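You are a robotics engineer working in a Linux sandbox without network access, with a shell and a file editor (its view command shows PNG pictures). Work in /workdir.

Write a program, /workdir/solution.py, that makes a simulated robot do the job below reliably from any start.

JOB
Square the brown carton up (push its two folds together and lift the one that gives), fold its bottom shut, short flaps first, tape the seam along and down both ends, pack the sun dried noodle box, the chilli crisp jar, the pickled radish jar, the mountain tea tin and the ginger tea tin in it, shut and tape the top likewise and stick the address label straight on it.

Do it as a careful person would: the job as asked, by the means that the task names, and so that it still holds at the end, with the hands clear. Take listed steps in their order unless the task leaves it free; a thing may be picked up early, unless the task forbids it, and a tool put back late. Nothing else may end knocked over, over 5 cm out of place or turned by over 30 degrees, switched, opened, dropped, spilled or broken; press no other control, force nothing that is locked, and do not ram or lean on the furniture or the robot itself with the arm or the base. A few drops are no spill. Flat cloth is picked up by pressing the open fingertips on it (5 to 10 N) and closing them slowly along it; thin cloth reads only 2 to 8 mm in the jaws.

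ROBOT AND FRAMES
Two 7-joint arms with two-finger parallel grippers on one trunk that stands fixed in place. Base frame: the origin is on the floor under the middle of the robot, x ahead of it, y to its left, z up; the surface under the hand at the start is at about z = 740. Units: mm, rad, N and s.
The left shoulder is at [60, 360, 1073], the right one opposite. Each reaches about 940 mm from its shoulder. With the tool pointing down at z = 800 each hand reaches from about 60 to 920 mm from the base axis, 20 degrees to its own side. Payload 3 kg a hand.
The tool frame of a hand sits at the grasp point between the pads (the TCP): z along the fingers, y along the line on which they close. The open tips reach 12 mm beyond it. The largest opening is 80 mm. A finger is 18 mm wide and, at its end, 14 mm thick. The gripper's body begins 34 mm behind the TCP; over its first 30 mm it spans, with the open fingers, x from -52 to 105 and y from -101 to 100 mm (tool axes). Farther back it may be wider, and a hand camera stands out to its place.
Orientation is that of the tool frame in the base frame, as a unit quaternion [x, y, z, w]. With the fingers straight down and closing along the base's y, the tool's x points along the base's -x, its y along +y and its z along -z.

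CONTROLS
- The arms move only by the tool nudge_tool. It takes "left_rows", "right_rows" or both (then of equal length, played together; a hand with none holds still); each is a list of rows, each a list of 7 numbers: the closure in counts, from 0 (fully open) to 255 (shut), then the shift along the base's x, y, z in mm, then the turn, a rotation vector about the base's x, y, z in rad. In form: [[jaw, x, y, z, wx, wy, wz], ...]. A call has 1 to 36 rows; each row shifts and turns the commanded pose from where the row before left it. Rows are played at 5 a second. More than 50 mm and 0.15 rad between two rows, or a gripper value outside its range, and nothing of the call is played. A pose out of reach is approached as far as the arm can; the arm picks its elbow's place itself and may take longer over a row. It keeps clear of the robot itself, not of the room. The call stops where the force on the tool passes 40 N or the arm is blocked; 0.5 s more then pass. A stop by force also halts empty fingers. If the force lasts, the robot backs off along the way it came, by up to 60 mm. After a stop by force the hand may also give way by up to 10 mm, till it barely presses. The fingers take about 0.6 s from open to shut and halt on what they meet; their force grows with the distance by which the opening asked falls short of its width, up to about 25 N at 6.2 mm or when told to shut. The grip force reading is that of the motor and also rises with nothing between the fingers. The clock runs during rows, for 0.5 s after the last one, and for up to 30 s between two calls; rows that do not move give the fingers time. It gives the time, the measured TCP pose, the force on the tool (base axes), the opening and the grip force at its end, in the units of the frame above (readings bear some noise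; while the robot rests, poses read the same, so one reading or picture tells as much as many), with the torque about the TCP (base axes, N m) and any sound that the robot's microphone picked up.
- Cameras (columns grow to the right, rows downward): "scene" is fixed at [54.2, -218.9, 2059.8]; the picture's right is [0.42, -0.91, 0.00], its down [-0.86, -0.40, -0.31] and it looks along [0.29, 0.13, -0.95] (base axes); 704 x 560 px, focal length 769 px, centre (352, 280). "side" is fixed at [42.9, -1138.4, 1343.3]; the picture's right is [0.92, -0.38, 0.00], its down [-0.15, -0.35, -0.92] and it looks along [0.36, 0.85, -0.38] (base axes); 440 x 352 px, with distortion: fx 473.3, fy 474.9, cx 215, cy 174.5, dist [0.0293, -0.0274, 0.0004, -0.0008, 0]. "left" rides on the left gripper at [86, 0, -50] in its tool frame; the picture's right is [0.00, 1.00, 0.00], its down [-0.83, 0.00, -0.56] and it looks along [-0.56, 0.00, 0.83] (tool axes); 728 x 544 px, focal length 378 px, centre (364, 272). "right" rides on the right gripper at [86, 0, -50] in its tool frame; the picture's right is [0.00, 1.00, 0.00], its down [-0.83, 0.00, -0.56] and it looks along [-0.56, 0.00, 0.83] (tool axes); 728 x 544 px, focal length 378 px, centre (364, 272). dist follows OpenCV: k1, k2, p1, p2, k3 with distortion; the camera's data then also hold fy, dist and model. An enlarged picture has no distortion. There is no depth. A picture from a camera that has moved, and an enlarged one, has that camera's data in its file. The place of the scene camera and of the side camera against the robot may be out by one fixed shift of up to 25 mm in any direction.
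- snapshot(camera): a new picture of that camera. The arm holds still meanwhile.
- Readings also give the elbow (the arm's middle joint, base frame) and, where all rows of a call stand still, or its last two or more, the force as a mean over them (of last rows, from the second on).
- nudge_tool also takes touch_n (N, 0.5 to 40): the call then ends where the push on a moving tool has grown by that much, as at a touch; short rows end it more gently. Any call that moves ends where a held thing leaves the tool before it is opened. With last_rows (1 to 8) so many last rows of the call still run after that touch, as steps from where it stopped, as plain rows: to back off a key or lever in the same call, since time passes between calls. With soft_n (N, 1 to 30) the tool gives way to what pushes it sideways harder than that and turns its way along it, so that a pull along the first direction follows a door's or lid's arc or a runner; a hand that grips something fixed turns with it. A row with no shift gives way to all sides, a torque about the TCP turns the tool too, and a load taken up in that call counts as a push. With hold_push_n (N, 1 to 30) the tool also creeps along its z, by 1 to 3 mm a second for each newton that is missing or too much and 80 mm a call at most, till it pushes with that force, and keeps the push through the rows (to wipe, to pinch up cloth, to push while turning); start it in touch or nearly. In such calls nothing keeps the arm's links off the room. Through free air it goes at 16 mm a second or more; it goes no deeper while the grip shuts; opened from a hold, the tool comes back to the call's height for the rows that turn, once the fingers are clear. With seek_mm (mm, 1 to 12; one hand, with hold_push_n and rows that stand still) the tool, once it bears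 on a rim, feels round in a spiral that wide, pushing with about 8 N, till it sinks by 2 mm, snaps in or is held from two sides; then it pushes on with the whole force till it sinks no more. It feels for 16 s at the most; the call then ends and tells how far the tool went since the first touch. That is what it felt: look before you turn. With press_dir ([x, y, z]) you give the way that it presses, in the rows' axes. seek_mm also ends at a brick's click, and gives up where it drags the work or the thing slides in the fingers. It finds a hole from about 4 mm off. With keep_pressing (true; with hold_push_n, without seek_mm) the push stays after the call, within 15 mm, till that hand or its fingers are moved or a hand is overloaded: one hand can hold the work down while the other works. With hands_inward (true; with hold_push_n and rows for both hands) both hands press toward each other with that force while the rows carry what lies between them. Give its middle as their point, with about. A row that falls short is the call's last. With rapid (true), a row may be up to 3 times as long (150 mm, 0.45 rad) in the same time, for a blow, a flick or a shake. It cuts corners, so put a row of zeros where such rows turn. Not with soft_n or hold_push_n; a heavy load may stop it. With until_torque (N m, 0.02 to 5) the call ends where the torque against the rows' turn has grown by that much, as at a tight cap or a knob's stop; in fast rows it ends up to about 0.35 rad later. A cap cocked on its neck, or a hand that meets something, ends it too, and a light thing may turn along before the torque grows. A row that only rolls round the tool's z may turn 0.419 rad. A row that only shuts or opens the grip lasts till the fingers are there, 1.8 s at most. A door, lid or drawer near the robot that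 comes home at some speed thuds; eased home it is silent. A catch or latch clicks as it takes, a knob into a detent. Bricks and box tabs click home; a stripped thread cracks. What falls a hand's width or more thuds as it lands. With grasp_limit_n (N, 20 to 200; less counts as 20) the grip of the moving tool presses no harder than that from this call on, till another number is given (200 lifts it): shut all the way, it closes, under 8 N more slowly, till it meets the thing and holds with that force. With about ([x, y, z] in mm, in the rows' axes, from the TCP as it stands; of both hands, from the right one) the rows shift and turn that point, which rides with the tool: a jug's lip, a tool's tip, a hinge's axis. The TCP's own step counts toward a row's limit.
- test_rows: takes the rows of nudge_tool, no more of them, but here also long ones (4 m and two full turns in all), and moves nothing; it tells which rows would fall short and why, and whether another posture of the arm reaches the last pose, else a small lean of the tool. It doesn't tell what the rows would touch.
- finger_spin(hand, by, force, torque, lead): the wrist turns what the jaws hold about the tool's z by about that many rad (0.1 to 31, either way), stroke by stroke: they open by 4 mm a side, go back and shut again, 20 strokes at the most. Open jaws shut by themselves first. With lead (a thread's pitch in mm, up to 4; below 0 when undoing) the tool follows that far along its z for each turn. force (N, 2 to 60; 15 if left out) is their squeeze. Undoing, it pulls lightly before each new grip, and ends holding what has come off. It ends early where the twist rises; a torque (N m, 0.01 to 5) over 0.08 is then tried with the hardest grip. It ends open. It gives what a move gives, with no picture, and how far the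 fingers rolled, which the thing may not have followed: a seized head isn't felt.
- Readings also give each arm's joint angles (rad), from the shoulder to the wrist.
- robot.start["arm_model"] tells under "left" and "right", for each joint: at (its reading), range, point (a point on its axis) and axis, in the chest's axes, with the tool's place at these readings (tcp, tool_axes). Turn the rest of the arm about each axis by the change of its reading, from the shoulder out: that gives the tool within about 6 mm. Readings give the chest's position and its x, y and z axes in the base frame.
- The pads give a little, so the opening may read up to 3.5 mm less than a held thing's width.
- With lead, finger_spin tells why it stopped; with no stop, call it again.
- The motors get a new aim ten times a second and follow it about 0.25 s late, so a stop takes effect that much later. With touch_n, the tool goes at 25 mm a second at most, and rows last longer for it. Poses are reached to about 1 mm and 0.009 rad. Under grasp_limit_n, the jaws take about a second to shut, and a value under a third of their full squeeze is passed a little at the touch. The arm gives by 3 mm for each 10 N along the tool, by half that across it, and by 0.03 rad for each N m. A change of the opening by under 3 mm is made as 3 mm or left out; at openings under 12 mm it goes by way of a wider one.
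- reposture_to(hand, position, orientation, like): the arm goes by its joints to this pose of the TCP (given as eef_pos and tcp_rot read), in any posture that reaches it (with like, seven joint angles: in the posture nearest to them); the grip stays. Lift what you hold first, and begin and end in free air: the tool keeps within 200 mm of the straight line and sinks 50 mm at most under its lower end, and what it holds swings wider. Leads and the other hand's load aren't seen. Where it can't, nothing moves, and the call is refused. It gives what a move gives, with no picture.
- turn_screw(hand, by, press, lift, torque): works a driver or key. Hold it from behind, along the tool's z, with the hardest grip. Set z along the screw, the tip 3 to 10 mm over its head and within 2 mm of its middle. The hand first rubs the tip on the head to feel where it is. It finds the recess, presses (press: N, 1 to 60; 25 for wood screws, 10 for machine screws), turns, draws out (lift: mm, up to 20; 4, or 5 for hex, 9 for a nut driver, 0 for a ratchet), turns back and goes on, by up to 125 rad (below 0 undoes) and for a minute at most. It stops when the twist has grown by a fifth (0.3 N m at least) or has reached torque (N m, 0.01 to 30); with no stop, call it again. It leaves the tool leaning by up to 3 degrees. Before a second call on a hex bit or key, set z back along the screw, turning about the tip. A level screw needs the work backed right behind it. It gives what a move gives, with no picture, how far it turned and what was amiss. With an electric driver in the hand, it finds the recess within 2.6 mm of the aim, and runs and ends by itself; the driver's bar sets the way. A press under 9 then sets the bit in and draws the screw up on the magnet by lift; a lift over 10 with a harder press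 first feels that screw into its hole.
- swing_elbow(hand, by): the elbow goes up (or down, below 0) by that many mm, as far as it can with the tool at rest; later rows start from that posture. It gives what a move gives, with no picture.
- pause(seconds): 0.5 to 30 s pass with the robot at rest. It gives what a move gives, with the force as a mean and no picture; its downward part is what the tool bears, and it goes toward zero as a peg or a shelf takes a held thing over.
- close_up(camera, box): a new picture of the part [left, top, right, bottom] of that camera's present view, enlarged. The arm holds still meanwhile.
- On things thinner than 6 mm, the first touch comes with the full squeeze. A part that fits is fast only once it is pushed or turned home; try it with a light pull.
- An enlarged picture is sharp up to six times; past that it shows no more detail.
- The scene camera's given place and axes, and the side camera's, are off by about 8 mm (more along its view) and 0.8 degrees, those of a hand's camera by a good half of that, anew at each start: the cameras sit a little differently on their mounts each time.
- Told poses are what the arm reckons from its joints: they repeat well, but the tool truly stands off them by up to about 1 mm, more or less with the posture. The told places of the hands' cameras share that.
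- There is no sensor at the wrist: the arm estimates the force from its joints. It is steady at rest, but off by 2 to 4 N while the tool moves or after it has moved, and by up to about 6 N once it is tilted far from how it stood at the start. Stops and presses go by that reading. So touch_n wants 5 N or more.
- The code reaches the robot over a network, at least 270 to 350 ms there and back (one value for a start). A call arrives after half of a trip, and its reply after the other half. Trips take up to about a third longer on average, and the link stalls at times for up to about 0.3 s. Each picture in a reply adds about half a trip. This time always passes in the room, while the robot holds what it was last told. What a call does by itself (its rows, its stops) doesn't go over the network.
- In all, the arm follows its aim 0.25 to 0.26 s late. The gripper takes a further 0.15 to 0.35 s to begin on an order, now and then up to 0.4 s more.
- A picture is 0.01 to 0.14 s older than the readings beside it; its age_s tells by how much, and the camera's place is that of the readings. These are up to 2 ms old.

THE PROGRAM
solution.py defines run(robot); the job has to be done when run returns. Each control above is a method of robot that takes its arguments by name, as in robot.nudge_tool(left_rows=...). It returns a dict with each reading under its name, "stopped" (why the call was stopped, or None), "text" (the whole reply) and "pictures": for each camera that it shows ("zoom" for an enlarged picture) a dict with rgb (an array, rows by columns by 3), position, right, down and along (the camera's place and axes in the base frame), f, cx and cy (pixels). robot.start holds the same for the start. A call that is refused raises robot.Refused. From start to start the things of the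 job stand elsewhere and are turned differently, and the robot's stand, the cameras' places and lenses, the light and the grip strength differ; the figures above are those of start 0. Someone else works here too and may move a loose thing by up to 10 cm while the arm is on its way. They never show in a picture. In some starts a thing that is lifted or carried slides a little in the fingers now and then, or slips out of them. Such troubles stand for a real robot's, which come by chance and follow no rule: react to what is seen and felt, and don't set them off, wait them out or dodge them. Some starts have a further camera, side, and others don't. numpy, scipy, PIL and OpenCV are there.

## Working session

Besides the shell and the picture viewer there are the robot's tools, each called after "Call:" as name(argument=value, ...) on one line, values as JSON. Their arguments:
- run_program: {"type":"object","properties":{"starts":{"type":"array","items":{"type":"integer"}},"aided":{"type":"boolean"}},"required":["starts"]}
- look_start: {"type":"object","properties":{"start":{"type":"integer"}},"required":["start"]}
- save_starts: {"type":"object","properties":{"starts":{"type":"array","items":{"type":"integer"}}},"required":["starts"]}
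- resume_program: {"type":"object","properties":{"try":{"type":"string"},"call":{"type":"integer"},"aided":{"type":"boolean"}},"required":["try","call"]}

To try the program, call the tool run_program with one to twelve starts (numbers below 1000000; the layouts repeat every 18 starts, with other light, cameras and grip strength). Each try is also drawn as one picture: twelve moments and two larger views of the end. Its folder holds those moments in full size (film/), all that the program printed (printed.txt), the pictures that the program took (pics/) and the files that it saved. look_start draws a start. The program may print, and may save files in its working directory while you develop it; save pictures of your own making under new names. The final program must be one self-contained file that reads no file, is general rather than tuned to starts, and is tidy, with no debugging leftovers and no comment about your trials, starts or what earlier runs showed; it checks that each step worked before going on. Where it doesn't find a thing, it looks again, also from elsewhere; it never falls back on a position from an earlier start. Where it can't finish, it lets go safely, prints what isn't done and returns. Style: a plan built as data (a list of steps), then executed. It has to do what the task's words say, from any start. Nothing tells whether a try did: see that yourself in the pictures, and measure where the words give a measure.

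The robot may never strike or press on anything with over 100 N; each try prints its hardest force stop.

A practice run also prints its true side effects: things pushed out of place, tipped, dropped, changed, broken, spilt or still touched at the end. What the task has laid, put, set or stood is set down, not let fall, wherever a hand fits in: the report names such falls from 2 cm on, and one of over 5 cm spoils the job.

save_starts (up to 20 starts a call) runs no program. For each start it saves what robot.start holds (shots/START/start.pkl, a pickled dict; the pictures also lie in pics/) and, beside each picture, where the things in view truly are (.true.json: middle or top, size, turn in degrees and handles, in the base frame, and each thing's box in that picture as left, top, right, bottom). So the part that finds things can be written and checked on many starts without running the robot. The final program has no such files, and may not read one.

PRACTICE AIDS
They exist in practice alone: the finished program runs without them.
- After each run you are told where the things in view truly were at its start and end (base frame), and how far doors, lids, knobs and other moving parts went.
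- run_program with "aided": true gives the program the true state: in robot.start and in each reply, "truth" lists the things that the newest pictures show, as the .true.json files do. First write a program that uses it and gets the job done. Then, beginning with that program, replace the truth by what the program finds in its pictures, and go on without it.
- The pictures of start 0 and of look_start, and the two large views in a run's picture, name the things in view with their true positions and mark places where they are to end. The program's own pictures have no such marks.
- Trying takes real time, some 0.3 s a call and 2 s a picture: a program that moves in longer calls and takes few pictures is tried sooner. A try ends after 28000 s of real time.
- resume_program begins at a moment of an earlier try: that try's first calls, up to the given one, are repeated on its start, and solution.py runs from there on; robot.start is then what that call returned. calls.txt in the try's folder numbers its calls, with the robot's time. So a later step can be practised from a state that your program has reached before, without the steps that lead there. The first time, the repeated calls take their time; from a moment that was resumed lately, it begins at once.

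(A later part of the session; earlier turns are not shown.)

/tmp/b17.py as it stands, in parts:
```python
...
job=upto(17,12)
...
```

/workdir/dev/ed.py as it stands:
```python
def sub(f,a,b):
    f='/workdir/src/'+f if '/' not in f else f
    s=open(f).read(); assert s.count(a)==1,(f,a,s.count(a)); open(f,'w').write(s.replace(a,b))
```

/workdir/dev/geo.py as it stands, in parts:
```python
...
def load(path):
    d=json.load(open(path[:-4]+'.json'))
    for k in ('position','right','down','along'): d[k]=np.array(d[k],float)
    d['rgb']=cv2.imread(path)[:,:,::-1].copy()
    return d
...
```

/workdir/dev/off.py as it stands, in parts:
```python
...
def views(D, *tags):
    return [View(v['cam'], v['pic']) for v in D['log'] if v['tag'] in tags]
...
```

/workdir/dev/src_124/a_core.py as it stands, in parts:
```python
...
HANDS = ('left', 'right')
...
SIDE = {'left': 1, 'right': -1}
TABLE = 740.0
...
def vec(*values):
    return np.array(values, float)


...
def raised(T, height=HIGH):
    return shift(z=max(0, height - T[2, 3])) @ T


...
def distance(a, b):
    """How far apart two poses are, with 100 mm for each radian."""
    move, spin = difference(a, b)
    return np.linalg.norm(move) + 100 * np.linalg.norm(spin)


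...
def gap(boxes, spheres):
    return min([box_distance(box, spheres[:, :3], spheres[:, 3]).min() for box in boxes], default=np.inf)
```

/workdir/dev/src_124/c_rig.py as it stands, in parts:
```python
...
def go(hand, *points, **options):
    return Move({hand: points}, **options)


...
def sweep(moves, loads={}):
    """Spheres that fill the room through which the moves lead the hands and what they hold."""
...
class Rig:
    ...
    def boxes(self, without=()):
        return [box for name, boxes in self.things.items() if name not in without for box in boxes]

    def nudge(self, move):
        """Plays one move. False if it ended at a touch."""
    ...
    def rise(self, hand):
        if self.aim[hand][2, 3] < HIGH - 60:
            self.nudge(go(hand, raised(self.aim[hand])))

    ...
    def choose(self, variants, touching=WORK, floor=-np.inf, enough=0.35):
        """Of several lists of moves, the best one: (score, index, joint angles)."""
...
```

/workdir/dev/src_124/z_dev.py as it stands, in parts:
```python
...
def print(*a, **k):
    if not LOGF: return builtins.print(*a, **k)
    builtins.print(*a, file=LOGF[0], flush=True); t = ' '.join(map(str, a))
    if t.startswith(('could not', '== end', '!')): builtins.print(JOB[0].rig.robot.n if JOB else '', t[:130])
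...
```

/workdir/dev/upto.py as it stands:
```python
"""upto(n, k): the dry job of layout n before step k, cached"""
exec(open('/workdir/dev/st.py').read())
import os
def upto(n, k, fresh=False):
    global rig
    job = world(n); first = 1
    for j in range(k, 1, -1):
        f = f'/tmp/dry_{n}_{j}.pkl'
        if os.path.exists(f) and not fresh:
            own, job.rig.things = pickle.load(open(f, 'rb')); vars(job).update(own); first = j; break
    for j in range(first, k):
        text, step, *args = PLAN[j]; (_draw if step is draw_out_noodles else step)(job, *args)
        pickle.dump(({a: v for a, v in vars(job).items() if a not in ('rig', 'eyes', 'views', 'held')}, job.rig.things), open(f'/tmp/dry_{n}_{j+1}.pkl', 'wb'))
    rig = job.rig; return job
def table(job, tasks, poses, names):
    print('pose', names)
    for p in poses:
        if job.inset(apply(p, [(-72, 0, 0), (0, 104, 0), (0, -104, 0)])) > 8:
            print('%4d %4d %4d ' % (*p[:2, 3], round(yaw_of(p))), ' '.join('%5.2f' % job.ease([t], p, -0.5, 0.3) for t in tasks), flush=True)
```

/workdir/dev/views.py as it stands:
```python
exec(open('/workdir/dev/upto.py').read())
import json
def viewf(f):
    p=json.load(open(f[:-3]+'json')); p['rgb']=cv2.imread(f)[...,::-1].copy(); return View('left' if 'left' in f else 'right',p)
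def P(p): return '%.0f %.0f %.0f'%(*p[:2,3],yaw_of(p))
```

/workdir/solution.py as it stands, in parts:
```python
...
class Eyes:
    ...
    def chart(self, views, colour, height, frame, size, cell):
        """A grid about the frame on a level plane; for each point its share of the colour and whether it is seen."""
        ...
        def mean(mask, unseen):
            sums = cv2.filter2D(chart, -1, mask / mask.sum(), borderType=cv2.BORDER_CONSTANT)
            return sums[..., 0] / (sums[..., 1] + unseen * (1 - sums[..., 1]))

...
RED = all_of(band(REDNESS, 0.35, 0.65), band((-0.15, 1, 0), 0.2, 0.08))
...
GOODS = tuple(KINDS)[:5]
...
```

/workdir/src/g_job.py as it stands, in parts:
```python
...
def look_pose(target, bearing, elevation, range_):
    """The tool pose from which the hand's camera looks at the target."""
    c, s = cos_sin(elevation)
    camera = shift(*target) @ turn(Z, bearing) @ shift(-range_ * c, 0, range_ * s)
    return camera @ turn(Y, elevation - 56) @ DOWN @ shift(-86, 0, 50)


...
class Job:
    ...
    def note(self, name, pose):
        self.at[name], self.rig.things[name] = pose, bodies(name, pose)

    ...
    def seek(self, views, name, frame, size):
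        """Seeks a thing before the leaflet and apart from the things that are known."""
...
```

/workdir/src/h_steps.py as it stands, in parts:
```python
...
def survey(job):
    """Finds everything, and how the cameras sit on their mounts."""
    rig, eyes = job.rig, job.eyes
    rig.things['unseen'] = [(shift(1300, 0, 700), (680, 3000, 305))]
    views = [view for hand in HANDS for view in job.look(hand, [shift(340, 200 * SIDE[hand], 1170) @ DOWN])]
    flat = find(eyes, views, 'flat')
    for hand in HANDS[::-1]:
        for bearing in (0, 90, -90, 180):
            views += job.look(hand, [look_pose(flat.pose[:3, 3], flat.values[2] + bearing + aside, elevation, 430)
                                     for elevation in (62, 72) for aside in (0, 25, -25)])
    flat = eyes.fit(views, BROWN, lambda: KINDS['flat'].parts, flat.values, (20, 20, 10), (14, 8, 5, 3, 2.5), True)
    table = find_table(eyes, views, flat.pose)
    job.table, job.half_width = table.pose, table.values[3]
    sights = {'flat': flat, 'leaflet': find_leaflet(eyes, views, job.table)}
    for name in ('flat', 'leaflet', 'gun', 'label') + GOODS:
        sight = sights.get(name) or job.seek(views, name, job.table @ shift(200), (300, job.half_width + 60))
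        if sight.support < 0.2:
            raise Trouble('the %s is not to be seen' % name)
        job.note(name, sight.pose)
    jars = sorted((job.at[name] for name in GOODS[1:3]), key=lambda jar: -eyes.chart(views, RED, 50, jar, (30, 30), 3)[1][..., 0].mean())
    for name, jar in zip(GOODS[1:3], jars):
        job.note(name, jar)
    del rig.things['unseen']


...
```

```bash
cd /workdir; cat > /tmp/t2.py <<'EOF'
exec(open('/workdir/dev/views.py').read())
def pickl(job, hand, poses, lim):
    looks=[[go(hand,(p,80))] for p in poses]
    g=[gap(job.rig.boxes(), sweep(m)) for m in looks]
    keep=[k for k in range(len(g)) if g[k]>lim]
    sc,i,_=job.rig.choose([looks[k] for k in keep],(),0)
    return None if i is None else (keep[i], round(g[keep[i]]))
for s in [162,163,165,166,167,169,171,175]:
  for k in (1,6,8,10,12,14,21,24):
    try: job=load(124,s,k)
    except Exception as e: continue
    job.note('leaflet',job.at['leaflet'])
    out=[]
    T={n:(p[:3,3],430 if n in('flat','gun') else 330) for n,p in job.at.items() if n!='leaflet'}
    if job.carton is not None: T['carton']=(vec(*job.carton[:2,3],TABLE+90),430)
    for n,(t,r) in T.items():
        for hand in HANDS:
            poses=[look_pose(t,-SIDE[hand]*(50+aside),el,r) for el in (56,68) for aside in (0,-15,15,-30,30)]
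            a,b=pickl(job,hand,poses,0),pickl(job,hand,poses,25)
            if a!=b: out.append('%s %s %s>%s'%(n[:3],hand[0],a,b))
    if out: print(s,k,' | '.join(out),flush=True)
EOF
time OMP_NUM_THREADS=1 python3 /tmp/t2.py; tail -60 runs/124_start167/log.txt | cut -c1-200; cat runs/124_start167/printed.txt | tail -20 | cut -c1-300
```

```text
162 8 lab r (0, 23)>(1, 27) | mou r (0, 24)>(2, 32)
163 8 noo l (2, 15)>None | rad r (0, 21)>(1, 28)
165 8 gin r (0, 24)>(1, 34)
166 8 gin r (1, 19)>(3, 36)
166 10 chi r (0, 21)>(2, 33)
167 6 gin r (2, 3)>None
167 8 gin r (2, 3)>None
167 10 gin r (2, 3)>None
167 12 gin r (2, 7)>None
167 14 gin r (2, 7)>None
171 8 chi r (1, 24)>(3, 46) | mou r (0, 24)>(1, 56)
175 8 lab r (0, 23)>(1, 30) | chi r (0, 23)>(1, 44)
731 r [ 804 -142 1309] F[0 0 1] w80 [ 0.3  0.6  0.   0.7 -0.   1.3 -0.5]
732 r [728  77 970] F[ 3 -1 12] w80 [ 0.6  1.1  0.1  0.7 -0.1  1.4 -0.5]
733 r [728  78 970] F[-1  0 20] w80
734 track: ginger tin unseen
734 track: ginger tin unseen
735 r [725  76 989] F[0 2 0] w80 right hand out of reach, approached as far as the arm can: row 1 (row 1: the arm is stretched; short by 11.0 mm and 0.0 rad)
could not pack the ginger tin: out of reach
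   at {'l': ([310.0, 550.0, 1170.0], 79.9), 'r': ([725.0, 76.0, 989.0], 79.9)}
736 SNAP 
737 r [723  74 999] F[ 3  2 -2] w80 right hand out of reach, approached as far as the arm can: row 1 (row 1: the arm is stretched; short by 23.0 mm and 0.0 rad)
738 r [ 721   73 1009] F[1 1 0] w80 right hand out of reach, approached as far as the arm can: row 1 (row 1: the arm is stretched; short by 21.0 mm and 0.0 rad)
739 r [ 720   72 1019] F[2 2 1] w80 right hand out of reach, approached as far as the arm can: row 1 (row 1: the arm is stretched; short by 31.0 mm and 0.0 rad)
could not pack the ginger tin: out of reach
   at {'l': ([310.0, 550.0, 1170.0], 79.9), 'r': ([720.0, 72.0, 1019.0], 79.9)}
740 SNAP 
741 r [ 718   71 1030] F[1 1 1] w80 right hand out of reach, approached as far as the arm can: row 1 (row 1: the arm is stretched; short by 24.0 mm and 0.0 rad)
742 r [ 682 -303 1228] F[1 2 0] w80 [ 0.3  0.2 -0.1  1.4 -0.1  1.5 -0.5]
743 r [ 389 -543 1216] F[2 3 2] w80 [-0.1 -0.6 -0.3  2.3 -0.2  1.5 -0.4]
744 r [ 310 -550 1170] F[3 2 0] w80 [-0.2 -0.9 -0.3  2.5 -0.3  1.5 -0.4]
745 l [ 359  103 1150] F[ 0 -2  1] w80 [ 0.7 -0.5  0.   2.4 -0.   1.3  0. ]
746 l [ 280    7 1136] F[-2  0  0] w80 [ 0.9 -0.5  0.1  2.4  0.1  1.2  0.1]
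747 l [ 280    8 1136] F[-2  0  0] w80
749 l [ 354  498 1173] F[-1 -2  0] w80 [-0.  -0.8 -0.3  2.5 -0.2  1.4 -0.3]
750 l [ 310  550 1169] F[-2 -1  0] w80 [-0.2 -0.9 -0.4  2.5 -0.3  1.5 -0.4]
751 r [ 251 -230 1203] F[2 2 0] w80 [ 0.4 -1.2 -0.2  2.7  0.4  1.6 -0.8]
752 r [ 280 -229 1136] F[ 0  2 -1] w80 [-0.1 -1.1  0.5  2.7  0.4  1.6 -0.8]
753 r [ 280 -229 1136] F[1 2 0] w80
754 carton [ 379.3 -110.9   -7.4] -> [ 379.7 -110.8   -7.4   72.2   72.4   68.1   67. ] s0.97 
755 r [ 251 -231 1204] F[ 2  2 -2] w80 [ 0.4 -1.2 -0.2  2.7  0.4  1.6 -0.8]
756 r [ 310 -550 1170] F[1 2 1] w80 [-0.2 -0.9 -0.4  2.5 -0.3  1.5 -0.4]
757 l [ 600  409 1205] F[-1  0  2] w80 [-0.2 -0.   0.2  1.8 -0.4  1.5 -0.9]
758 l [ 768  166 1091] F[-1 -2  0] w80 [-0.2  0.8  0.8  1.1 -0.5  1.5 -1.4]
759 l [ 769  165 1090] F[-1 -2  0] w80
760 l [769 165 908] F[-1 -2  0] w80
761 track: ginger tin unseen
762 l [ 769  167 1089] F[-3 -1  2] w80
763 l [705 242 964] F[ 0 -1  0] w80 [ 0.1  0.4  0.1  1.8 -0.   1.  -0.7]
764 l [705 242 964] F[0 0 0] w80
766 l [ 704  242 1090] F[-1 -2  0] w80
767 l [ 415  527 1199] F[-1 -1  0] w80 [-0.1 -0.6 -0.2  2.3 -0.2  1.4 -0.4]
768 l [ 311  550 1170] F[-2 -1  1] w80 [-0.2 -0.8 -0.4  2.5 -0.3  1.5 -0.4]
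769 r [ 453 -556 1504] F[ 2  1 -1] w80 [-0.2 -0.5 -0.2  1.6 -0.1  1.3 -0.4]
770 r [ 482 -440 1771] F[1 1 0] w80 [-0.2 -0.1 -0.   0.8 -0.   1.2 -0.4]
771 r [ 804 -142 1308] F[3 1 0] w80 [ 0.3  0.6  0.   0.7 -0.   1.3 -0.5]
772 r [726  77 963] F[2 2 0] w80 [ 0.6  1.1  0.   0.7 -0.   1.4 -0.5]
773 r [728  76 965] F[2 2 1] w80
774 track: ginger tin unseen
774 track: ginger tin unseen
775 r [727  75 996] F[ 1  2 -1] w80 right hand out of reach, approached as far as the arm can: row 1 (row 1: the arm is stretched; short by 11.0 mm and 0.0 rad)
could not pack the ginger tin: out of reach
   at {'l': ([311.0, 550.0, 1170.0], 79.9), 'r': ([727.0, 75.0, 996.0], 79.9)}
776 SNAP 
777 r [ 725   74 1005] F[ 1  3 -1] w80 right hand out of reach, approached as far as the arm can: row 1 (row 1: the arm is stretched; short by 21.0 mm and 0.0 rad)
778 r [ 723   73 1016] F[1 1 0] w80 right hand out of reach, approached as far as the arm can: row 1 (row 1: the arm is stretched; short by 32.0 mm and 0.0 rad)
779 r [ 722   72 1022] F[2 2 1] w80 right hand out of reach, approached as far as the arm can: row 1 (row 1: the arm is stretched; short by 31.0 mm and 0.0 rad)
could not pack the ginger tin: out of reach
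   at {'l': ([311.0, 550.0, 1170.0], 79.9), 'r': ([722.0, 72.0, 1022.0], 79.9)}
780 SNAP 
781 r [ 722   72 1026] F[3 1 0] w80 right hand out of reach, approached as far as the arm can: row 1 (row 1: the arm is stretched; short by 30.0 mm and 0.0 rad)
782 r [ 720   71 1037] F[2 3 0] w80 right hand out of reach, approached as far as the arm can: row 1 (row 1: the arm is stretched; short by 22.0 mm and 0.0 rad)
198 could not square the carton up: the jaws do not hold what they should
735 could not pack the ginger tin: out of reach
739 could not pack the ginger tin: out of reach
775 could not pack the ginger tin: out of reach
779 could not pack the ginger tin: out of reach
real	1m42.946s
user	1m42.687s
sys	0m0.160s
```

```bash
cd /workdir; cat > /tmp/e2.py <<'EOF'
exec(open('/workdir/dev/ed.py').read())
sub('c_rig.py', "            self.nudge(go(hand, raised(self.aim[hand])))", "            self.nudge(go(hand, raised(self.aim[hand]), slack=150))")
EOF
python3 /tmp/e2.py; ls runs/124_start167/pics | tail -24; cat > /tmp/t3.py <<'EOF'
exec(open('/workdir/dev/views.py').read())
job=load(124,167,18)
print(P(job.at['ginger tin']))
fs=sorted(glob.glob('/workdir/runs/124_start167/pics/*.png'))
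fs=[f for f in fs if int(f.split('/')[-1].split('_')[0])>715 and ('left' in f or 'right' in f)]
for f in fs:
    v=viewf(f); s=job.seek([v],'ginger tin',job.at['ginger tin'],[168,168]); print(f[-16:],P(s.pose),round(s.support,2), round(distance(s.pose,job.at['ginger tin'])))
EOF
OMP_NUM_THREADS=1 python3 /tmp/t3.py; awk 'length>135{print FILENAME": "FNR": "length}' src/[a-i]*.py
```

```text
782_left.json
782_left.png
786_left.json
786_left.png
795_right.json
795_right.png
797_zoom.json
797_zoom.png
801_zoom.json
801_zoom.png
809_left.json
809_left.png
815_right.json
815_right.png
822_left.json
822_left.png
826_left.json
826_left.png
836_right.json
836_right.png
838_zoom.json
838_zoom.png
842_zoom.json
842_zoom.png
768 166 -106
ics/722_left.png 682 317 -151 0 253
ics/740_left.png 767 160 -88 0.49 38
cs/746_right.png 769 167 -108 0.6 4
ics/752_left.png 778 151 -97 0.62 34
ics/768_left.png 767 160 -88 0.51 39
cs/774_right.png 769 167 -108 0.54 4
ics/782_left.png 761 157 -89 0.5 41
ics/786_left.png 761 158 -89 0.45 41
cs/795_right.png 761 156 -90 0.41 41
ics/809_left.png 767 160 -88 0.58 39
cs/815_right.png 770 167 -108 0.69 5
ics/822_left.png 761 157 -89 0.5 41
ics/826_left.png 761 158 -91 0.46 39
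cs/836_right.png 761 156 -90 0.38 41
src/h_steps.py: 24: 137
```

```bash
cd /workdir; cat > /tmp/e3.py <<'EOF'
exec(open('/workdir/dev/ed.py').read())
sub('h_steps.py', """    jars = sorted((job.at[name] for name in GOODS[1:3]), key=lambda jar: -eyes.chart(views, RED, 50, jar, (30, 30), 3)[1][..., 0].mean())
""", """    jars = [job.at[name] for name in GOODS[1:3]]
    jars.sort(key=lambda jar: -eyes.chart(views, RED, 50, jar, (30, 30), 3)[1][..., 0].mean())
""")
EOF
python3 /tmp/e3.py; cat src/[a-i]*.py > solution.py; cp -r src dev/src_125; python3 -m pyflakes solution.py 2>&1 | head; python3 -c "import solution; print(len(solution.PLAN))"; wc solution.py; cat src/z_dev.py | head -140
```

```text
python3.13: No module named pyflakes
27
  2010  12573 100201 solution.py


# ================================================================ development only
import pickle, time, sys
np.set_printoptions(precision=1, suppress=True, linewidth=200)
import builtins
LOGF = []
def print(*a, **k):
    if not LOGF: return builtins.print(*a, **k)
    builtins.print(*a, file=LOGF[0], flush=True); t = ' '.join(map(str, a))
    if t.startswith(('could not', '== end', '!')): builtins.print(JOB[0].rig.robot.n if JOB else '', t[:130])
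class Spy:
    """counts the calls and prints one line for each"""
    def __init__(s, robot, n=0, loud=True):
        s.r = robot; s.n = n; s.Refused = robot.Refused; s.start = dict(robot.start); s.loud = loud; s.T = {}; s.at = 0
        if 'left_eef_pos' not in s.start: s.start.update(s.pause(seconds=0.5))
        if 'arm_model' not in s.start: s.start.update(ARM0)
    def __getattr__(s, name):
        def call(**kw):
            try: r = getattr(s.r, name)(**kw)
            except s.Refused as e:
                print('REFUSED', name, str(e)[:200]); raise
            s.n += 1
            if 'truth' in r and r.get('pictures'): s.T = {**(s.T if name == 'snapshot' and s.n - s.at < 9 else {}), **{t['name']: t for t in r['truth']}}; s.at = s.n
            hands = [h for h in HANDS if h + '_rows' in kw or kw.get('hand') == h] if name != 'test_rows' else []
            extra = [l for l in r['text'].split('\n') if l and not l.startswith(('t:', 'left_', 'right_', 'chest', 'stops so far', 'hardest press', 'left joints', 'right joints', 'left joint', 'right joint'))] if hands else []
            extra = [e for e in extra if 'allow a turn' not in e and 'as much as was asked' not in e]
            if hands and (s.loud or extra):
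                print('%3d' % s.n, ' | '.join('%s %s F%s w%.0f' % (h[0], np.round(r[h + '_eef_pos']).astype(int), np.round(r[h + '_force']).astype(int), r[h + '_grip_width']) for h in hands),
                      *([np.array(r[hands[0] + '_joint angles'])] if name == 'reposture_to' else []), *[e[:150] for e in extra])
            return r
        return call
def snap(rig, names=('wall', 'bottom'), cam='side', box=None, around=None, size=200):
    spy = rig.robot
    if around is not None:
        c = CAMS[cam]; d = vec(*around) - c['position']; z = d @ c['along']
        u, v, r = c['cx'] + c['f'] * (d @ c['right']) / z, c['cy'] + c['f'] * (d @ c['down']) / z, c['f'] * size / z
        H, W = c['shape']; box = [int(max(0, u - r)), int(max(0, v - r * .8)), int(min(W, u + r)), int(min(H, v + r * .8))]
    spy.close_up(camera=cam, box=box) if box else spy.snapshot(camera=cam)
    out = []
    for n, t in sorted(spy.T.items()):
        if any(k in n for k in names) and 'leaflet' not in n:
            n = n.replace('brown carton ', '').replace(' flap', '').replace('bottom', 'b').replace(' top', ' t')
            out.append('%s %.0f' % (n, t['now']) if 'now' in t else '%s %s y%s t%s' % (n, t.get('centre', t.get('top')), t.get('yaw'), t.get('tilt')))
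    print('%3d SNAP' % spy.n, '; '.join(out))
    return spy.T
_choose = Rig.choose
_prepare = Rig.prepare
def choose(self, variants, touching=WORK, floor=-np.inf, enough=0.35):
    self.last = r = _choose(self, variants, touching, floor, enough); return r
def prepare(self, variants, touching=WORK):
    try: return _prepare(self, variants, touching)
    finally:
        if touching and self.last[0] < 0.15: print('    score %.2f #%s' % self.last[:2])
Rig.choose, Rig.prepare = choose, prepare
_travel = Rig.travel
def travel(self, hand, pose, goal):
    sc = self.route(hand, goal, self.outline(OTHER[hand]))[0]
    if sc < 0.2: print('    route %s %.2f' % (hand, sc))
    _travel(self, hand, pose, goal)
Rig.travel = travel
TRUE = {'noodle box': 'sun dried noodle box', 'chilli jar': 'chilli crisp jar', 'radish jar': 'pickled radish jar', 'mountain tin': 'mountain tea tin', 'ginger tin': 'ginger tea tin', 'label': 'address label'}
def true_pose(T, name):
    if name == 'gun' and 'red tape gun' in T and T['red tape gun'].get('handles'): t = T['red tape gun']; return stand(*t['handles'][0][:2], t['yaw']) @ shift(130.2, 27.3)
    if name == 'flat' and 'brown carton' in T: t = T['brown carton']; return stand(*t['centre'][:2], t['yaw'] + 90) @ shift(0, -70)
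    if TRUE.get(name) in T: t = T[TRUE[name]]; return stand(*t['centre'][:2], t['yaw'] + 90 * (name == 'label'))
_track = Job.track
def track(self, views, name, least=0):
    old = self.at[name]; seen = _track(self, views, name, least); out = []
    P = true_pose(self.rig.robot.T, name)
    if seen and distance(old, self.at[name]) > 8: out.append('%s moved %.0f' % (name, distance(old, self.at[name])))
    if not seen and not least: out.append('%s unseen' % name)
    if P is not None:
        d = np.linalg.inv(P) @ self.at[name]; a = wrap(yaw_of(d), KINDS[name].period) * (KINDS[name].period > 10)
        if np.hypot(*d[:2, 3]) > (12 if least else 3) or abs(a) > (15 if least else 3): out.append('%s%s off %.0f %.0f %.0f' % (name, '' if seen else ' (unseen)', *d[:2, 3], a))
    if out: print('%3d track:' % self.rig.robot.n, '; '.join(out))
    return seen
Job.track = track
_find_carton = find_carton
def find_carton(eyes, views, shape, guess, doubt):
    s = _find_carton(eyes, views, shape, guess, doubt); spy = JOB[0].rig.robot; T = spy.T; true = ''
    if 'brown carton' in T and 'brown carton back wall' in T:
        f, k = vec(*T['brown carton']['centre']), vec(*T['brown carton back wall']['centre'])
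        true = 'true %s %.1f %s' % ((f + k) / 2, wrap(T['brown carton']['yaw'] - 90, 180), {n[13:-5]: round(t['now']) for n, t in sorted(T.items()) if 'now' in t and 'brown' in n})
    print('%3d carton' % spy.n, guess[:3], '->', s.values, 's%.2f' % s.support, true)
    if KEEP: pickle.dump((eyes.mount, [v.raw for v in views], guess, tuple(s), T), open('see%03d.pkl' % spy.n, 'wb'))
    return s
_view = View.__init__
def view(self, hand, picture):
    _view(self, hand, picture); self.raw = KEEP and (hand, {**picture, 'rgb': cv2.imencode('.png', picture['rgb'])[1]})
View.__init__ = view
JOB, KEEP = [], False
def state(job):
    return pickle.dumps(({k: v for k, v in vars(job).items() if k not in ('rig', 'eyes', 'views', 'held')}, job.eyes.mount, job.rig.things, job.rig.jaws, job.rig.loads, job.rig.robot.n))
def begin(robot):
    global CAMS, FIRST
    LOGF.append(open('log.txt', 'w'))
    if not STATES:
        job, FIRST = Job(Spy(robot, 0, True)), 0
        CAMS = {c: {**p, 'position': np.array(p['position']), 'shape': p['rgb'].shape[:2]} for c, p in robot.start['pictures'].items() if c in ('side', 'scene')}
    else:
        spy = Spy(robot, 0, True); blob, FIRST, CAMS = STATES[min(STATES, key=lambda t: abs(t - spy.start['t']))]
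        own, mount, things, jaws, loads, n = pickle.loads(blob); spy.n += n; job = Job(spy)
        vars(job).update({k: v for k, v in own.items() if k in vars(job)}); job.eyes.mount, job.rig.things, job.rig.jaws, job.rig.loads = mount, things, jaws, loads
    for c in () if CAMS else ('side', 'scene'):
        try: p = job.rig.robot.snapshot(camera=c)['pictures'][c]; CAMS[c] = {**p, 'position': np.array(p['position']), 'shape': p['rgb'].shape[:2]}
        except robot.Refused: pass
    JOB.append(job); return job
def steps(job, first=None, last=99):
    for k, (text, step, *args) in list(enumerate(PLAN))[FIRST if first is None else first:last + 1]:
        open('state%02d.pkl' % k, 'wb').write(state(job)); t0 = time.process_time()
        print('== %d %s (call %d)' % (k, text, job.rig.robot.n))
        if not attempt(job, text, step, *args): return False
        if k in (10, 26): shot(job)
        if time.process_time() - t0 > 60: print('   cpu %.0f' % (time.process_time() - t0))
    open('state%02d.pkl' % (k + 1), 'wb').write(state(job)); print('== end (call %d)' % job.rig.robot.n)
    return True
_withdraw = Job.withdraw
def shot(job, names=('zzz',)):
    snap(job.rig, names, 'side' if 'side' in CAMS else 'scene', around=(480, -30, 790) if job.carton is None else job.carton[:3, 3], size=330)
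def withdraw(job):
    print('   at', {h[0]: (job.rig.pose(h)[:3, 3].round().tolist(), job.rig.width(h)) for h in HANDS}); shot(job); _withdraw(job)
Job.withdraw = withdraw
def watch(job, names=('wall',), cam='side', around=None, size=220, only=None):
    """a picture after each move"""
    rig = job.rig; rig.robot.loud = True; plain = rig.nudge; count = [0]
    def nudge(move):
        try: return plain(move)
        finally:
            low = min(rig.aim[h][2, 3] for h in move.ways) < 1000
            if low and (only is None or count[0] in only): snap(rig, names, cam, around=around, size=size)
            count[0] += low
    rig.nudge = nudge
```

```bash
cd /workdir; sed -i 's/^def track(self, views, name, least=0):/def track(self, views, name, least=0, sure=0.6):/; s/seen = _track(self, views, name, least); out/seen = _track(self, views, name, least, sure); out/' src/z_dev.py; grep -n "development only" solution.py; tail -8 solution.py
```

```text
def run(robot):
    job = Job(robot)
    for done, entry in enumerate(PLAN):
        if not attempt(job, *entry):
            print('not done: ' + '; '.join(text for text, *_ in PLAN[done:]))
            return
```

Call:
run_program(starts=[180,181,182,183,184,185,186,187,188,189,190,191])

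```text
start 180: the program ran to its end; ended at 2266 s after 960 calls; force stops 0; side effects: none; picture: runs/125_start180/film.png
truly, at the start (base frame, mm): sun dried noodle box middle [630.0, -60.0, 760.0], turned -90.0 degrees; brown carton inside top [348.0, -98.0, 813.0], turned -92.0 degrees; chilli crisp jar middle [352.0, 164.0, 772.0], turned -162.0 degrees; pickled radish jar middle [342.0, 55.0, 772.0], turned -111.0 degrees; mountain tea tin middle [447.0, 148.0, 774.0], turned 173.0 degrees; ginger tea tin middle [443.0, 70.0, 774.0], turned 177.0 degrees; address label middle [592.0, 90.0, 815.0], turned -78.0 degrees; brown carton back top flap middle [470.0, -241.0, 751.0], turned to 0.0 degrees (shut 90.0, open 0.0); brown carton right top flap middle [465.0, -271.0, 744.0], turned to -0.0 degrees (shut 90.0, open 0.0); carton leaflet middle [769.0, -215.0, 873.0], turned -91.0 degrees; brown carton back wall middle [386.0, -239.0, 751.0], turned to 178.0 degrees (shut 90.0, open 0.0); red tape gun middle [435.0, -411.0, 769.0], turned -3.0 degrees; brown carton right wall middle [385.0, -269.0, 744.0], turned to 2.0 degrees (shut 90.0, open 0.0); brown carton front top flap middle [474.0, -102.0, 742.0], turned to 0.0 degrees (shut 90.0, open 0.0); brown carton left top flap middle [471.0, -71.0, 748.0], turned to 0.0 degrees (shut 90.0, open 0.0); label feeder middle [625.0, 97.0, 777.0], turned -78.0 degrees
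truly, at the end (base frame, mm): brown carton middle [463.0, -198.0, 790.0], turned -102.0 degrees; sun dried noodle box middle [394.0, -181.0, 763.0], turned -12.0 degrees; brown carton inside top [393.0, -183.0, 748.0], turned -102.0 degrees; chilli crisp jar middle [414.0, -236.0, 779.0], turned -175.0 degrees; pickled radish jar middle [352.0, -221.0, 779.0], turned -70.0 degrees; mountain tea tin middle [435.0, -141.0, 781.0], turned 167.0 degrees; ginger tea tin middle [373.0, -127.0, 781.0], turned 168.0 degrees; address label middle [425.0, -192.0, 840.0], turned -12.0 degrees
truly, parts that move: brown carton back top flap turns from 90 (shut) to 0 (open) degrees: 0 at the start, -130.4 to 90.3 on the way, 90.2 at the end; brown carton right top flap turns from 90 (shut) to 0 (open) degrees: -0 at the start, -138.5 to 103.5 on the way, 89.9 at the end; brown carton back wall turns from 90 (shut) to 0 (open) degrees: 178 at the start, 45.2 to 178 on the way, 88.2 at the end; brown carton right wall turns from 90 (shut) to 0 (open) degrees: 2 at the start, 2 to 134.8 on the way, 91.8 at the end; brown carton front top flap turns from 90 (shut) to 0 (open) degrees: 0 at the start, -130.3 to 90.3 on the way, 90.2 at the end; brown carton left top flap turns from 90 (shut) to 0 (open) degrees: 0 at the start, -141.4 to 103.2 on the way, 89.9 at the end; brown carton back bottom flap turns from 90 (shut) to 0 (open) degrees: 0 at the start, -1.9 to 90.2 on the way, 90 at the end; brown carton right bottom flap turns from 90 (shut) to 0 (open) degrees: -0 at the start, -0 to 112.7 on the way, 89.7 at the end
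could not pack the radish jar: stopped in row 7 (left hand): the held thing left the tool; the commanded pose is now the measured one

start 181: the program ran to its end; ended at 2306 s after 978 calls; force stops 0; side effects: none; picture: runs/125_start181/film.png
truly, at the start (base frame, mm): brown carton middle [565.0, -150.0, 742.0], turned -90.0 degrees; sun dried noodle box middle [730.0, -110.0, 760.0], turned -90.0 degrees; brown carton inside top [523.0, -150.0, 813.0], turned -90.0 degrees; chilli crisp jar middle [495.0, 115.0, 772.0], turned -81.0 degrees; pickled radish jar middle [449.0, 25.0, 772.0], turned 164.0 degrees; mountain tea tin middle [408.0, 99.0, 774.0], turned 171.0 degrees; ginger tea tin middle [581.0, 39.0, 774.0], turned 17.0 degrees; address label middle [673.0, 48.0, 815.0], turned -90.0 degrees; brown carton back wall middle [565.0, -290.0, 751.0], turned to 178.0 degrees (shut 90.0, open 0.0); brown carton right wall middle [565.0, -320.0, 744.0], turned to 2.0 degrees (shut 90.0, open 0.0); brown carton back top flap middle [649.0, -290.0, 751.0], turned to 0.0 degrees (shut 90.0, open 0.0); brown carton back bottom flap middle [481.0, -290.0, 751.0], turned to 0.0 degrees (shut 90.0, open 0.0); red tape gun middle [594.0, -484.0, 769.0], turned 0.0 degrees; brown carton right bottom flap middle [485.0, -320.0, 744.0], turned to -0.0 degrees (shut 90.0, open 0.0); label feeder middle [706.0, 48.0, 777.0], turned -90.0 degrees; brown carton front top flap middle [649.0, -150.0, 742.0], turned to 0.0 degrees (shut 90.0, open 0.0)
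truly, at the end (base frame, mm): brown carton middle [499.0, -267.0, 790.0], turned -128.0 degrees; sun dried noodle box middle [447.0, -224.0, 763.0], turned -38.0 degrees; brown carton inside top [442.0, -223.0, 748.0], turned -128.0 degrees; chilli crisp jar middle [440.0, -283.0, 779.0], turned -57.0 degrees; pickled radish jar middle [387.0, -244.0, 779.0], turned 155.0 degrees; mountain tea tin middle [497.0, -205.0, 781.0], turned 143.0 degrees; ginger tea tin middle [447.0, -165.0, 781.0], turned -37.0 degrees; address label middle [472.0, -241.0, 840.0], turned 143.0 degrees; brown carton right top flap middle [402.0, -275.0, 834.0], turned to 89.8 degrees (shut 90.0, open 0.0)
truly, parts that move: brown carton back wall turns from 90 (shut) to 0 (open) degrees: 178 at the start, 45 to 178 on the way, 89.7 at the end; brown carton right wall turns from 90 (shut) to 0 (open) degrees: 2 at the start, 2 to 135 on the way, 90.3 at the end; brown carton back top flap turns from 90 (shut) to 0 (open) degrees: 0 at the start, -129.4 to 90.3 on the way, 90.2 at the end; brown carton back bottom flap turns from 90 (shut) to 0 (open) degrees: 0 at the start, -1.8 to 90.1 on the way, 90 at the end; brown carton right bottom flap turns from 90 (shut) to 0 (open) degrees: -0 at the start, -0 to 111.4 on the way, 89.7 at the end; brown carton front top flap turns from 90 (shut) to 0 (open) degrees: 0 at the start, -130.4 to 90.3 on the way, 90.2 at the end; brown carton left wall turns from 90 (shut) to 0 (open) degrees: 2 at the start, 2 to 135 on the way, 90.3 at the end; brown carton left bottom flap turns from 90 (shut) to 0 (open) degrees: 0 at the start, 0 to 111.5 on the way, 89.7 at the end
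could not tape the bottom: stopped in row 6 (right hand): the held thing left the tool; the commanded pose is now the measured one

start 182: the program ran to its end; ended at 1362 s after 590 calls; force stops 0; side effects: none; picture: runs/125_start182/film.png
truly, at the start (base frame, mm): brown carton middle [416.0, -226.0, 742.0], turned -81.0 degrees; sun dried noodle box middle [626.0, -191.0, 760.0], turned -88.0 degrees; brown carton inside top [374.0, -232.0, 813.0], turned -81.0 degrees; chilli crisp jar middle [331.0, -36.0, 772.0], turned -12.0 degrees; pickled radish jar middle [318.0, 46.0, 772.0], turned -145.0 degrees; mountain tea tin middle [403.0, 45.0, 774.0], turned -154.0 degrees; ginger tea tin middle [467.0, -37.0, 774.0], turned -97.0 degrees; address label middle [578.0, -2.0, 815.0], turned -93.0 degrees; label feeder middle [611.0, -4.0, 777.0], turned -93.0 degrees; red tape gun middle [486.0, -543.0, 769.0], turned -3.0 degrees; brown carton right wall middle [442.0, -394.0, 744.0], turned to 2.0 degrees (shut 90.0, open 0.0); brown carton back wall middle [437.0, -364.0, 751.0], turned to 178.0 degrees (shut 90.0, open 0.0); brown carton right top flap middle [521.0, -382.0, 744.0], turned to -0.0 degrees (shut 90.0, open 0.0); brown carton back top flap middle [520.0, -352.0, 751.0], turned to 0.0 degrees (shut 90.0, open 0.0); brown carton right bottom flap middle [363.0, -406.0, 744.0], turned to -0.0 degrees (shut 90.0, open 0.0); brown carton back bottom flap middle [354.0, -377.0, 751.0], turned to 0.0 degrees (shut 90.0, open 0.0)
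truly, at the end (base frame, mm): brown carton middle [495.0, -215.0, 790.0], turned -90.0 degrees; sun dried noodle box middle [396.0, -37.0, 760.0], turned -90.0 degrees; brown carton inside top [423.0, -216.0, 748.0], turned -90.0 degrees; chilli crisp jar middle [493.0, 67.0, 772.0], turned -13.0 degrees; pickled radish jar middle [318.0, 46.0, 772.0], turned -145.0 degrees; mountain tea tin middle [303.0, -14.0, 774.0], turned -180.0 degrees; ginger tea tin middle [735.0, 56.0, 774.0], turned -90.0 degrees; address label middle [578.0, -2.0, 815.0], turned -93.0 degrees; brown carton right top flap middle [423.0, -351.0, 845.0], turned to -73.0 degrees (shut 90.0, open 0.0); red tape gun middle [489.0, -544.0, 769.0], turned -2.0 degrees
truly, parts that move: brown carton right wall turns from 90 (shut) to 0 (open) degrees: 2 at the start, 2 to 135 on the way, 90.5 at the end; brown carton back wall turns from 90 (shut) to 0 (open) degrees: 178 at the start, 45 to 178 on the way, 89.5 at the end; brown carton right top flap turns from 90 (shut) to 0 (open) degrees: -0 at the start, -141.1 to -0 on the way, -73 at the end; brown carton back top flap turns from 90 (shut) to 0 (open) degrees: 0 at the start, -130.8 to 1.3 on the way, -67.8 at the end; brown carton right bottom flap turns from 90 (shut) to 0 (open) degrees: -0 at the start, -0 to 112 on the way, 89.9 at the end; brown carton back bottom flap turns from 90 (shut) to 0 (open) degrees: 0 at the start, -2.1 to 90.3 on the way, 90.2 at the end; brown carton left top flap turns from 90 (shut) to 0 (open) degrees: 0 at the start, -138.6 to 0 on the way, -72.7 at the end; brown carton left wall turns from 90 (shut) to 0 (open) degrees: 2 at the start, 2 to 135 on the way, 90.5 at the end
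could not pack the noodle box: stopped in row 5 (left hand): the force on the tool changed by as much as was asked; the commanded pose now lies on the row's line, as far along as the tool got
could not pack the noodle box: the arms cannot reach their work
could not pack the noodle box: the arms cannot reach their work
could not pack the noodle box: the arms cannot reach their work
not done: pack the noodle box; pack the chilli jar; pack the radish jar; pack the mountain tin; pack the ginger tin; fold the short top flaps; raise the long top flaps; fold the long top flaps; tape the top; peel the label off; stick it on the lid; press it down; take the hands away

start 183: the program ran to its end; ended at 1128 s after 488 calls; force stops 0; side effects: none; picture: runs/125_start183/film.png
truly, at the start (base frame, mm): brown carton middle [495.0, -97.0, 742.0], turned -66.0 degrees; sun dried noodle box middle [680.0, -68.0, 760.0], turned -90.0 degrees; brown carton inside top [457.0, -114.0, 813.0], turned -66.0 degrees; chilli crisp jar middle [430.0, 178.0, 772.0], turned 123.0 degrees; pickled radish jar middle [360.0, -23.0, 772.0], turned -60.0 degrees; mountain tea tin middle [528.0, 86.0, 774.0], turned -168.0 degrees; ginger tea tin middle [404.0, 58.0, 774.0], turned 87.0 degrees; address label middle [638.0, 90.0, 815.0], turned -87.0 degrees; brown carton back wall middle [552.0, -224.0, 751.0], turned to 178.0 degrees (shut 90.0, open 0.0); brown carton back top flap middle [629.0, -190.0, 751.0], turned to 0.0 degrees (shut 90.0, open 0.0); brown carton back bottom flap middle [476.0, -259.0, 751.0], turned to 0.0 degrees (shut 90.0, open 0.0); label feeder middle [671.0, 92.0, 777.0], turned -87.0 degrees; brown carton right top flap middle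 [638.0, -219.0, 744.0], turned to -0.0 degrees (shut 90.0, open 0.0); brown carton right bottom flap middle [492.0, -284.0, 744.0], turned to -0.0 degrees (shut 90.0, open 0.0); brown carton left wall middle [483.0, -69.0, 748.0], turned to 2.0 degrees (shut 90.0, open 0.0); brown carton front top flap middle [572.0, -62.0, 742.0], turned to 0.0 degrees (shut 90.0, open 0.0)
truly, at the end (base frame, mm): brown carton middle [361.0, -100.0, 859.0], turned -128.0 degrees; sun dried noodle box middle [524.0, -505.0, 760.0], turned 178.0 degrees; brown carton inside top [418.0, -144.0, 901.0], turned -128.0 degrees; chilli crisp jar middle [392.0, 167.0, 772.0], turned 115.0 degrees; pickled radish jar middle [343.0, 130.0, 772.0], turned -60.0 degrees; mountain tea tin middle [513.0, 129.0, 774.0], turned -180.0 degrees; ginger tea tin middle [393.0, 97.0, 774.0], turned 90.0 degrees; address label middle [638.0, 90.0, 815.0], turned -87.0 degrees; brown carton right bottom flap middle [377.0, -198.0, 905.0], turned to 87.8 degrees (shut 90.0, open 0.0)
truly, parts that move: brown carton back wall turns from 90 (shut) to 0 (open) degrees: 178 at the start, 45.1 to 178 on the way, 91.4 at the end; brown carton back top flap turns from 90 (shut) to 0 (open) degrees: 0 at the start, 0 to 1.3 on the way, 0.6 at the end; brown carton back bottom flap turns from 90 (shut) to 0 (open) degrees: 0 at the start, -1.7 to 86.7 on the way, 50.3 at the end; brown carton right top flap turns from 90 (shut) to 0 (open) degrees: -0 at the start, -0 to -0 on the way, -0 at the end; brown carton right bottom flap turns from 90 (shut) to 0 (open) degrees: -0 at the start, -0 to 112.2 on the way, 87.8 at the end; brown carton left wall turns from 90 (shut) to 0 (open) degrees: 2 at the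 start, 2 to 134.9 on the way, 88.6 at the end; brown carton front top flap turns from 90 (shut) to 0 (open) degrees: 0 at the start, -0.5 to 1.3 on the way, 0.5 at the end; brown carton left top flap turns from 90 (shut) to 0 (open) degrees: 0 at the start, 0 to 0 on the way, 0 at the end
could not put the goods aside: the jaws do not hold what they should
could not tape the bottom: stopped in row 9 (right hand): the held thing left the tool; the commanded pose is now the measured one
could not tape the bottom: there is no place for the carton where the arms can work on it
could not tape the bottom: there is no place for the carton where the arms can work on it
could not tape the bottom: there is no place for the carton where the arms can work on it
not done: tape the bottom; tip the carton over; stand it upright; spread the top flaps; pack the noodle box; pack the chilli jar; pack the radish jar; pack the mountain tin; pack the ginger tin; fold the short top flaps; raise the long top flaps; fold the long top flaps; tape the top; peel the label off; stick it on the lid; press it down; take the hands away

start 184: the program ran to its end; ended at 2271 s after 935 calls; force stops 0; side effects: none; picture: runs/125_start184/film.png
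truly, at the start (base frame, mm): sun dried noodle box middle [628.0, -54.0, 760.0], turned -91.0 degrees; brown carton inside top [369.0, -118.0, 813.0], turned -100.0 degrees; chilli crisp jar middle [488.0, 75.0, 772.0], turned 105.0 degrees; pickled radish jar middle [291.0, 139.0, 772.0], turned -105.0 degrees; mountain tea tin middle [332.0, 52.0, 774.0], turned 162.0 degrees; ginger tea tin middle [406.0, 42.0, 774.0], turned 166.0 degrees; address label middle [636.0, 86.0, 815.0], turned -90.0 degrees; brown carton back top flap middle [469.0, -278.0, 751.0], turned to 0.0 degrees (shut 90.0, open 0.0); brown carton right top flap middle [460.0, -307.0, 744.0], turned to -0.0 degrees (shut 90.0, open 0.0); brown carton back wall middle [387.0, -263.0, 751.0], turned to 178.0 degrees (shut 90.0, open 0.0); red tape gun middle [449.0, -443.0, 769.0], turned -3.0 degrees; brown carton right wall middle [381.0, -293.0, 744.0], turned to 2.0 degrees (shut 90.0, open 0.0); brown carton front top flap middle [493.0, -140.0, 742.0], turned to 0.0 degrees (shut 90.0, open 0.0); brown carton left top flap middle [495.0, -110.0, 748.0], turned to 0.0 degrees (shut 90.0, open 0.0); label feeder middle [669.0, 86.0, 777.0], turned -90.0 degrees; brown carton back bottom flap middle [304.0, -249.0, 751.0], turned to 0.0 degrees (shut 90.0, open 0.0)
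truly, at the end (base frame, mm): brown carton middle [493.0, -203.0, 790.0], turned -92.0 degrees; sun dried noodle box middle [422.0, -198.0, 763.0], turned 178.0 degrees; brown carton inside top [421.0, -201.0, 748.0], turned -92.0 degrees; chilli crisp jar middle [451.0, -249.0, 779.0], turned -168.0 degrees; pickled radish jar middle [388.0, -247.0, 779.0], turned 134.0 degrees; mountain tea tin middle [455.0, -152.0, 781.0], turned 178.0 degrees; ginger tea tin middle [389.0, -149.0, 781.0], turned -2.0 degrees; address label middle [455.0, -201.0, 841.0], turned 178.0 degrees
truly, parts that move: brown carton back top flap turns from 90 (shut) to 0 (open) degrees: 0 at the start, -130.5 to 90.3 on the way, 90.2 at the end; brown carton right top flap turns from 90 (shut) to 0 (open) degrees: -0 at the start, -140 to 103 on the way, 89.9 at the end; brown carton back wall turns from 90 (shut) to 0 (open) degrees: 178 at the start, 45.1 to 178 on the way, 89.3 at the end; brown carton right wall turns from 90 (shut) to 0 (open) degrees: 2 at the start, 2 to 134.9 on the way, 90.7 at the end; brown carton front top flap turns from 90 (shut) to 0 (open) degrees: 0 at the start, -128.4 to 90.3 on the way, 90.2 at the end; brown carton left top flap turns from 90 (shut) to 0 (open) degrees: 0 at the start, -140 to 103.8 on the way, 89.9 at the end; brown carton back bottom flap turns from 90 (shut) to 0 (open) degrees: 0 at the start, -2 to 90.4 on the way, 90 at the end; brown carton right bottom flap turns from 90 (shut) to 0 (open) degrees: -0 at the start, -0.1 to 111.9 on the way, 89.7 at the end

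start 185: the program ran to its end; ended at 1554 s after 692 calls; force stops 0; side effects: none; picture: runs/125_start185/film.png
truly, at the start (base frame, mm): sun dried noodle box middle [575.0, -41.0, 760.0], turned -90.0 degrees; brown carton inside top [331.0, -48.0, 813.0], turned -95.0 degrees; chilli crisp jar middle [266.0, 170.0, 772.0], turned -97.0 degrees; pickled radish jar middle [388.0, 135.0, 772.0], turned 89.0 degrees; mountain tea tin middle [471.0, 216.0, 774.0], turned -105.0 degrees; ginger tea tin middle [470.0, 92.0, 774.0], turned -84.0 degrees; address label middle [541.0, 139.0, 815.0], turned -90.0 degrees; carton leaflet middle [717.0, -167.0, 873.0], turned -91.0 degrees; brown carton front top flap middle [457.0, -59.0, 742.0], turned to 0.0 degrees (shut 90.0, open 0.0); brown carton left top flap middle [455.0, -29.0, 748.0], turned to 0.0 degrees (shut 90.0, open 0.0); brown carton back top flap middle [445.0, -198.0, 751.0], turned to 0.0 degrees (shut 90.0, open 0.0); label feeder middle [574.0, 139.0, 777.0], turned -90.0 degrees; brown carton left wall middle [376.0, -22.0, 748.0], turned to 2.0 degrees (shut 90.0, open 0.0); brown carton back wall middle [361.0, -191.0, 751.0], turned to 178.0 degrees (shut 90.0, open 0.0); brown carton right wall middle [359.0, -222.0, 744.0], turned to 2.0 degrees (shut 90.0, open 0.0); brown carton left bottom flap middle [296.0, -15.0, 748.0], turned to 0.0 degrees (shut 90.0, open 0.0)
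truly, at the end (base frame, mm): brown carton middle [452.0, -124.0, 790.0], turned -98.0 degrees; sun dried noodle box middle [382.0, -108.0, 764.0], turned -9.0 degrees; brown carton inside top [381.0, -114.0, 748.0], turned -98.0 degrees; chilli crisp jar middle [409.0, -163.0, 779.0], turned 44.0 degrees; pickled radish jar middle [413.0, 177.0, 772.0], turned 89.0 degrees; mountain tea tin middle [471.0, 216.0, 774.0], turned -105.0 degrees; ginger tea tin middle [358.0, 164.0, 774.0], turned 177.0 degrees; address label middle [541.0, 139.0, 815.0], turned -90.0 degrees; brown carton right top flap middle [361.0, -246.0, 844.0], turned to -73.3 degrees (shut 90.0, open 0.0)
truly, parts that move: brown carton front top flap turns from 90 (shut) to 0 (open) degrees: 0 at the start, -129.6 to 1.3 on the way, -67.2 at the end; brown carton left top flap turns from 90 (shut) to 0 (open) degrees: 0 at the start, -139.2 to 0 on the way, -72.6 at the end; brown carton back top flap turns from 90 (shut) to 0 (open) degrees: 0 at the start, -130.4 to 1.3 on the way, -67.6 at the end; brown carton left wall turns from 90 (shut) to 0 (open) degrees: 2 at the start, 2 to 134.7 on the way, 92 at the end; brown carton back wall turns from 90 (shut) to 0 (open) degrees: 178 at the start, 45.3 to 178 on the way, 88 at the end; brown carton right wall turns from 90 (shut) to 0 (open) degrees: 2 at the start, 2 to 134.7 on the way, 92 at the end; brown carton left bottom flap turns from 90 (shut) to 0 (open) degrees: 0 at the start, 0 to 110.5 on the way, 89.8 at the end; brown carton back bottom flap turns from 90 (shut) to 0 (open) degrees: 0 at the start, -1.7 to 90.3 on the way, 90.2 at the end
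could not pack the radish jar: stopped in row 5 (left hand): the force on the tool changed by as much as was asked; the commanded pose now lies on the row's line, as far along as the tool got
could not pack the radish jar: stopped in row 5 (left hand): the force on the tool changed by as much as was asked; the commanded pose now lies on the row's line, as far along as the tool got
could not pack the radish jar: stopped in row 5 (left hand): the force on the tool changed by as much as was asked; the commanded pose now lies on the row's line, as far along as the tool got
could not pack the radish jar: stopped in row 5 (left hand): the force on the tool changed by as much as was asked; the commanded pose now lies on the row's line, as far along as the tool got
not done: pack the radish jar; pack the mountain tin; pack the ginger tin; fold the short top flaps; raise the long top flaps; fold the long top flaps; tape the top; peel the label off; stick it on the lid; press it down; take the hands away

start 186: the program ran to its end; ended at 2228 s after 974 calls; force stops 1, the hardest at 40 N; side effects: none; picture: runs/125_start186/film.png
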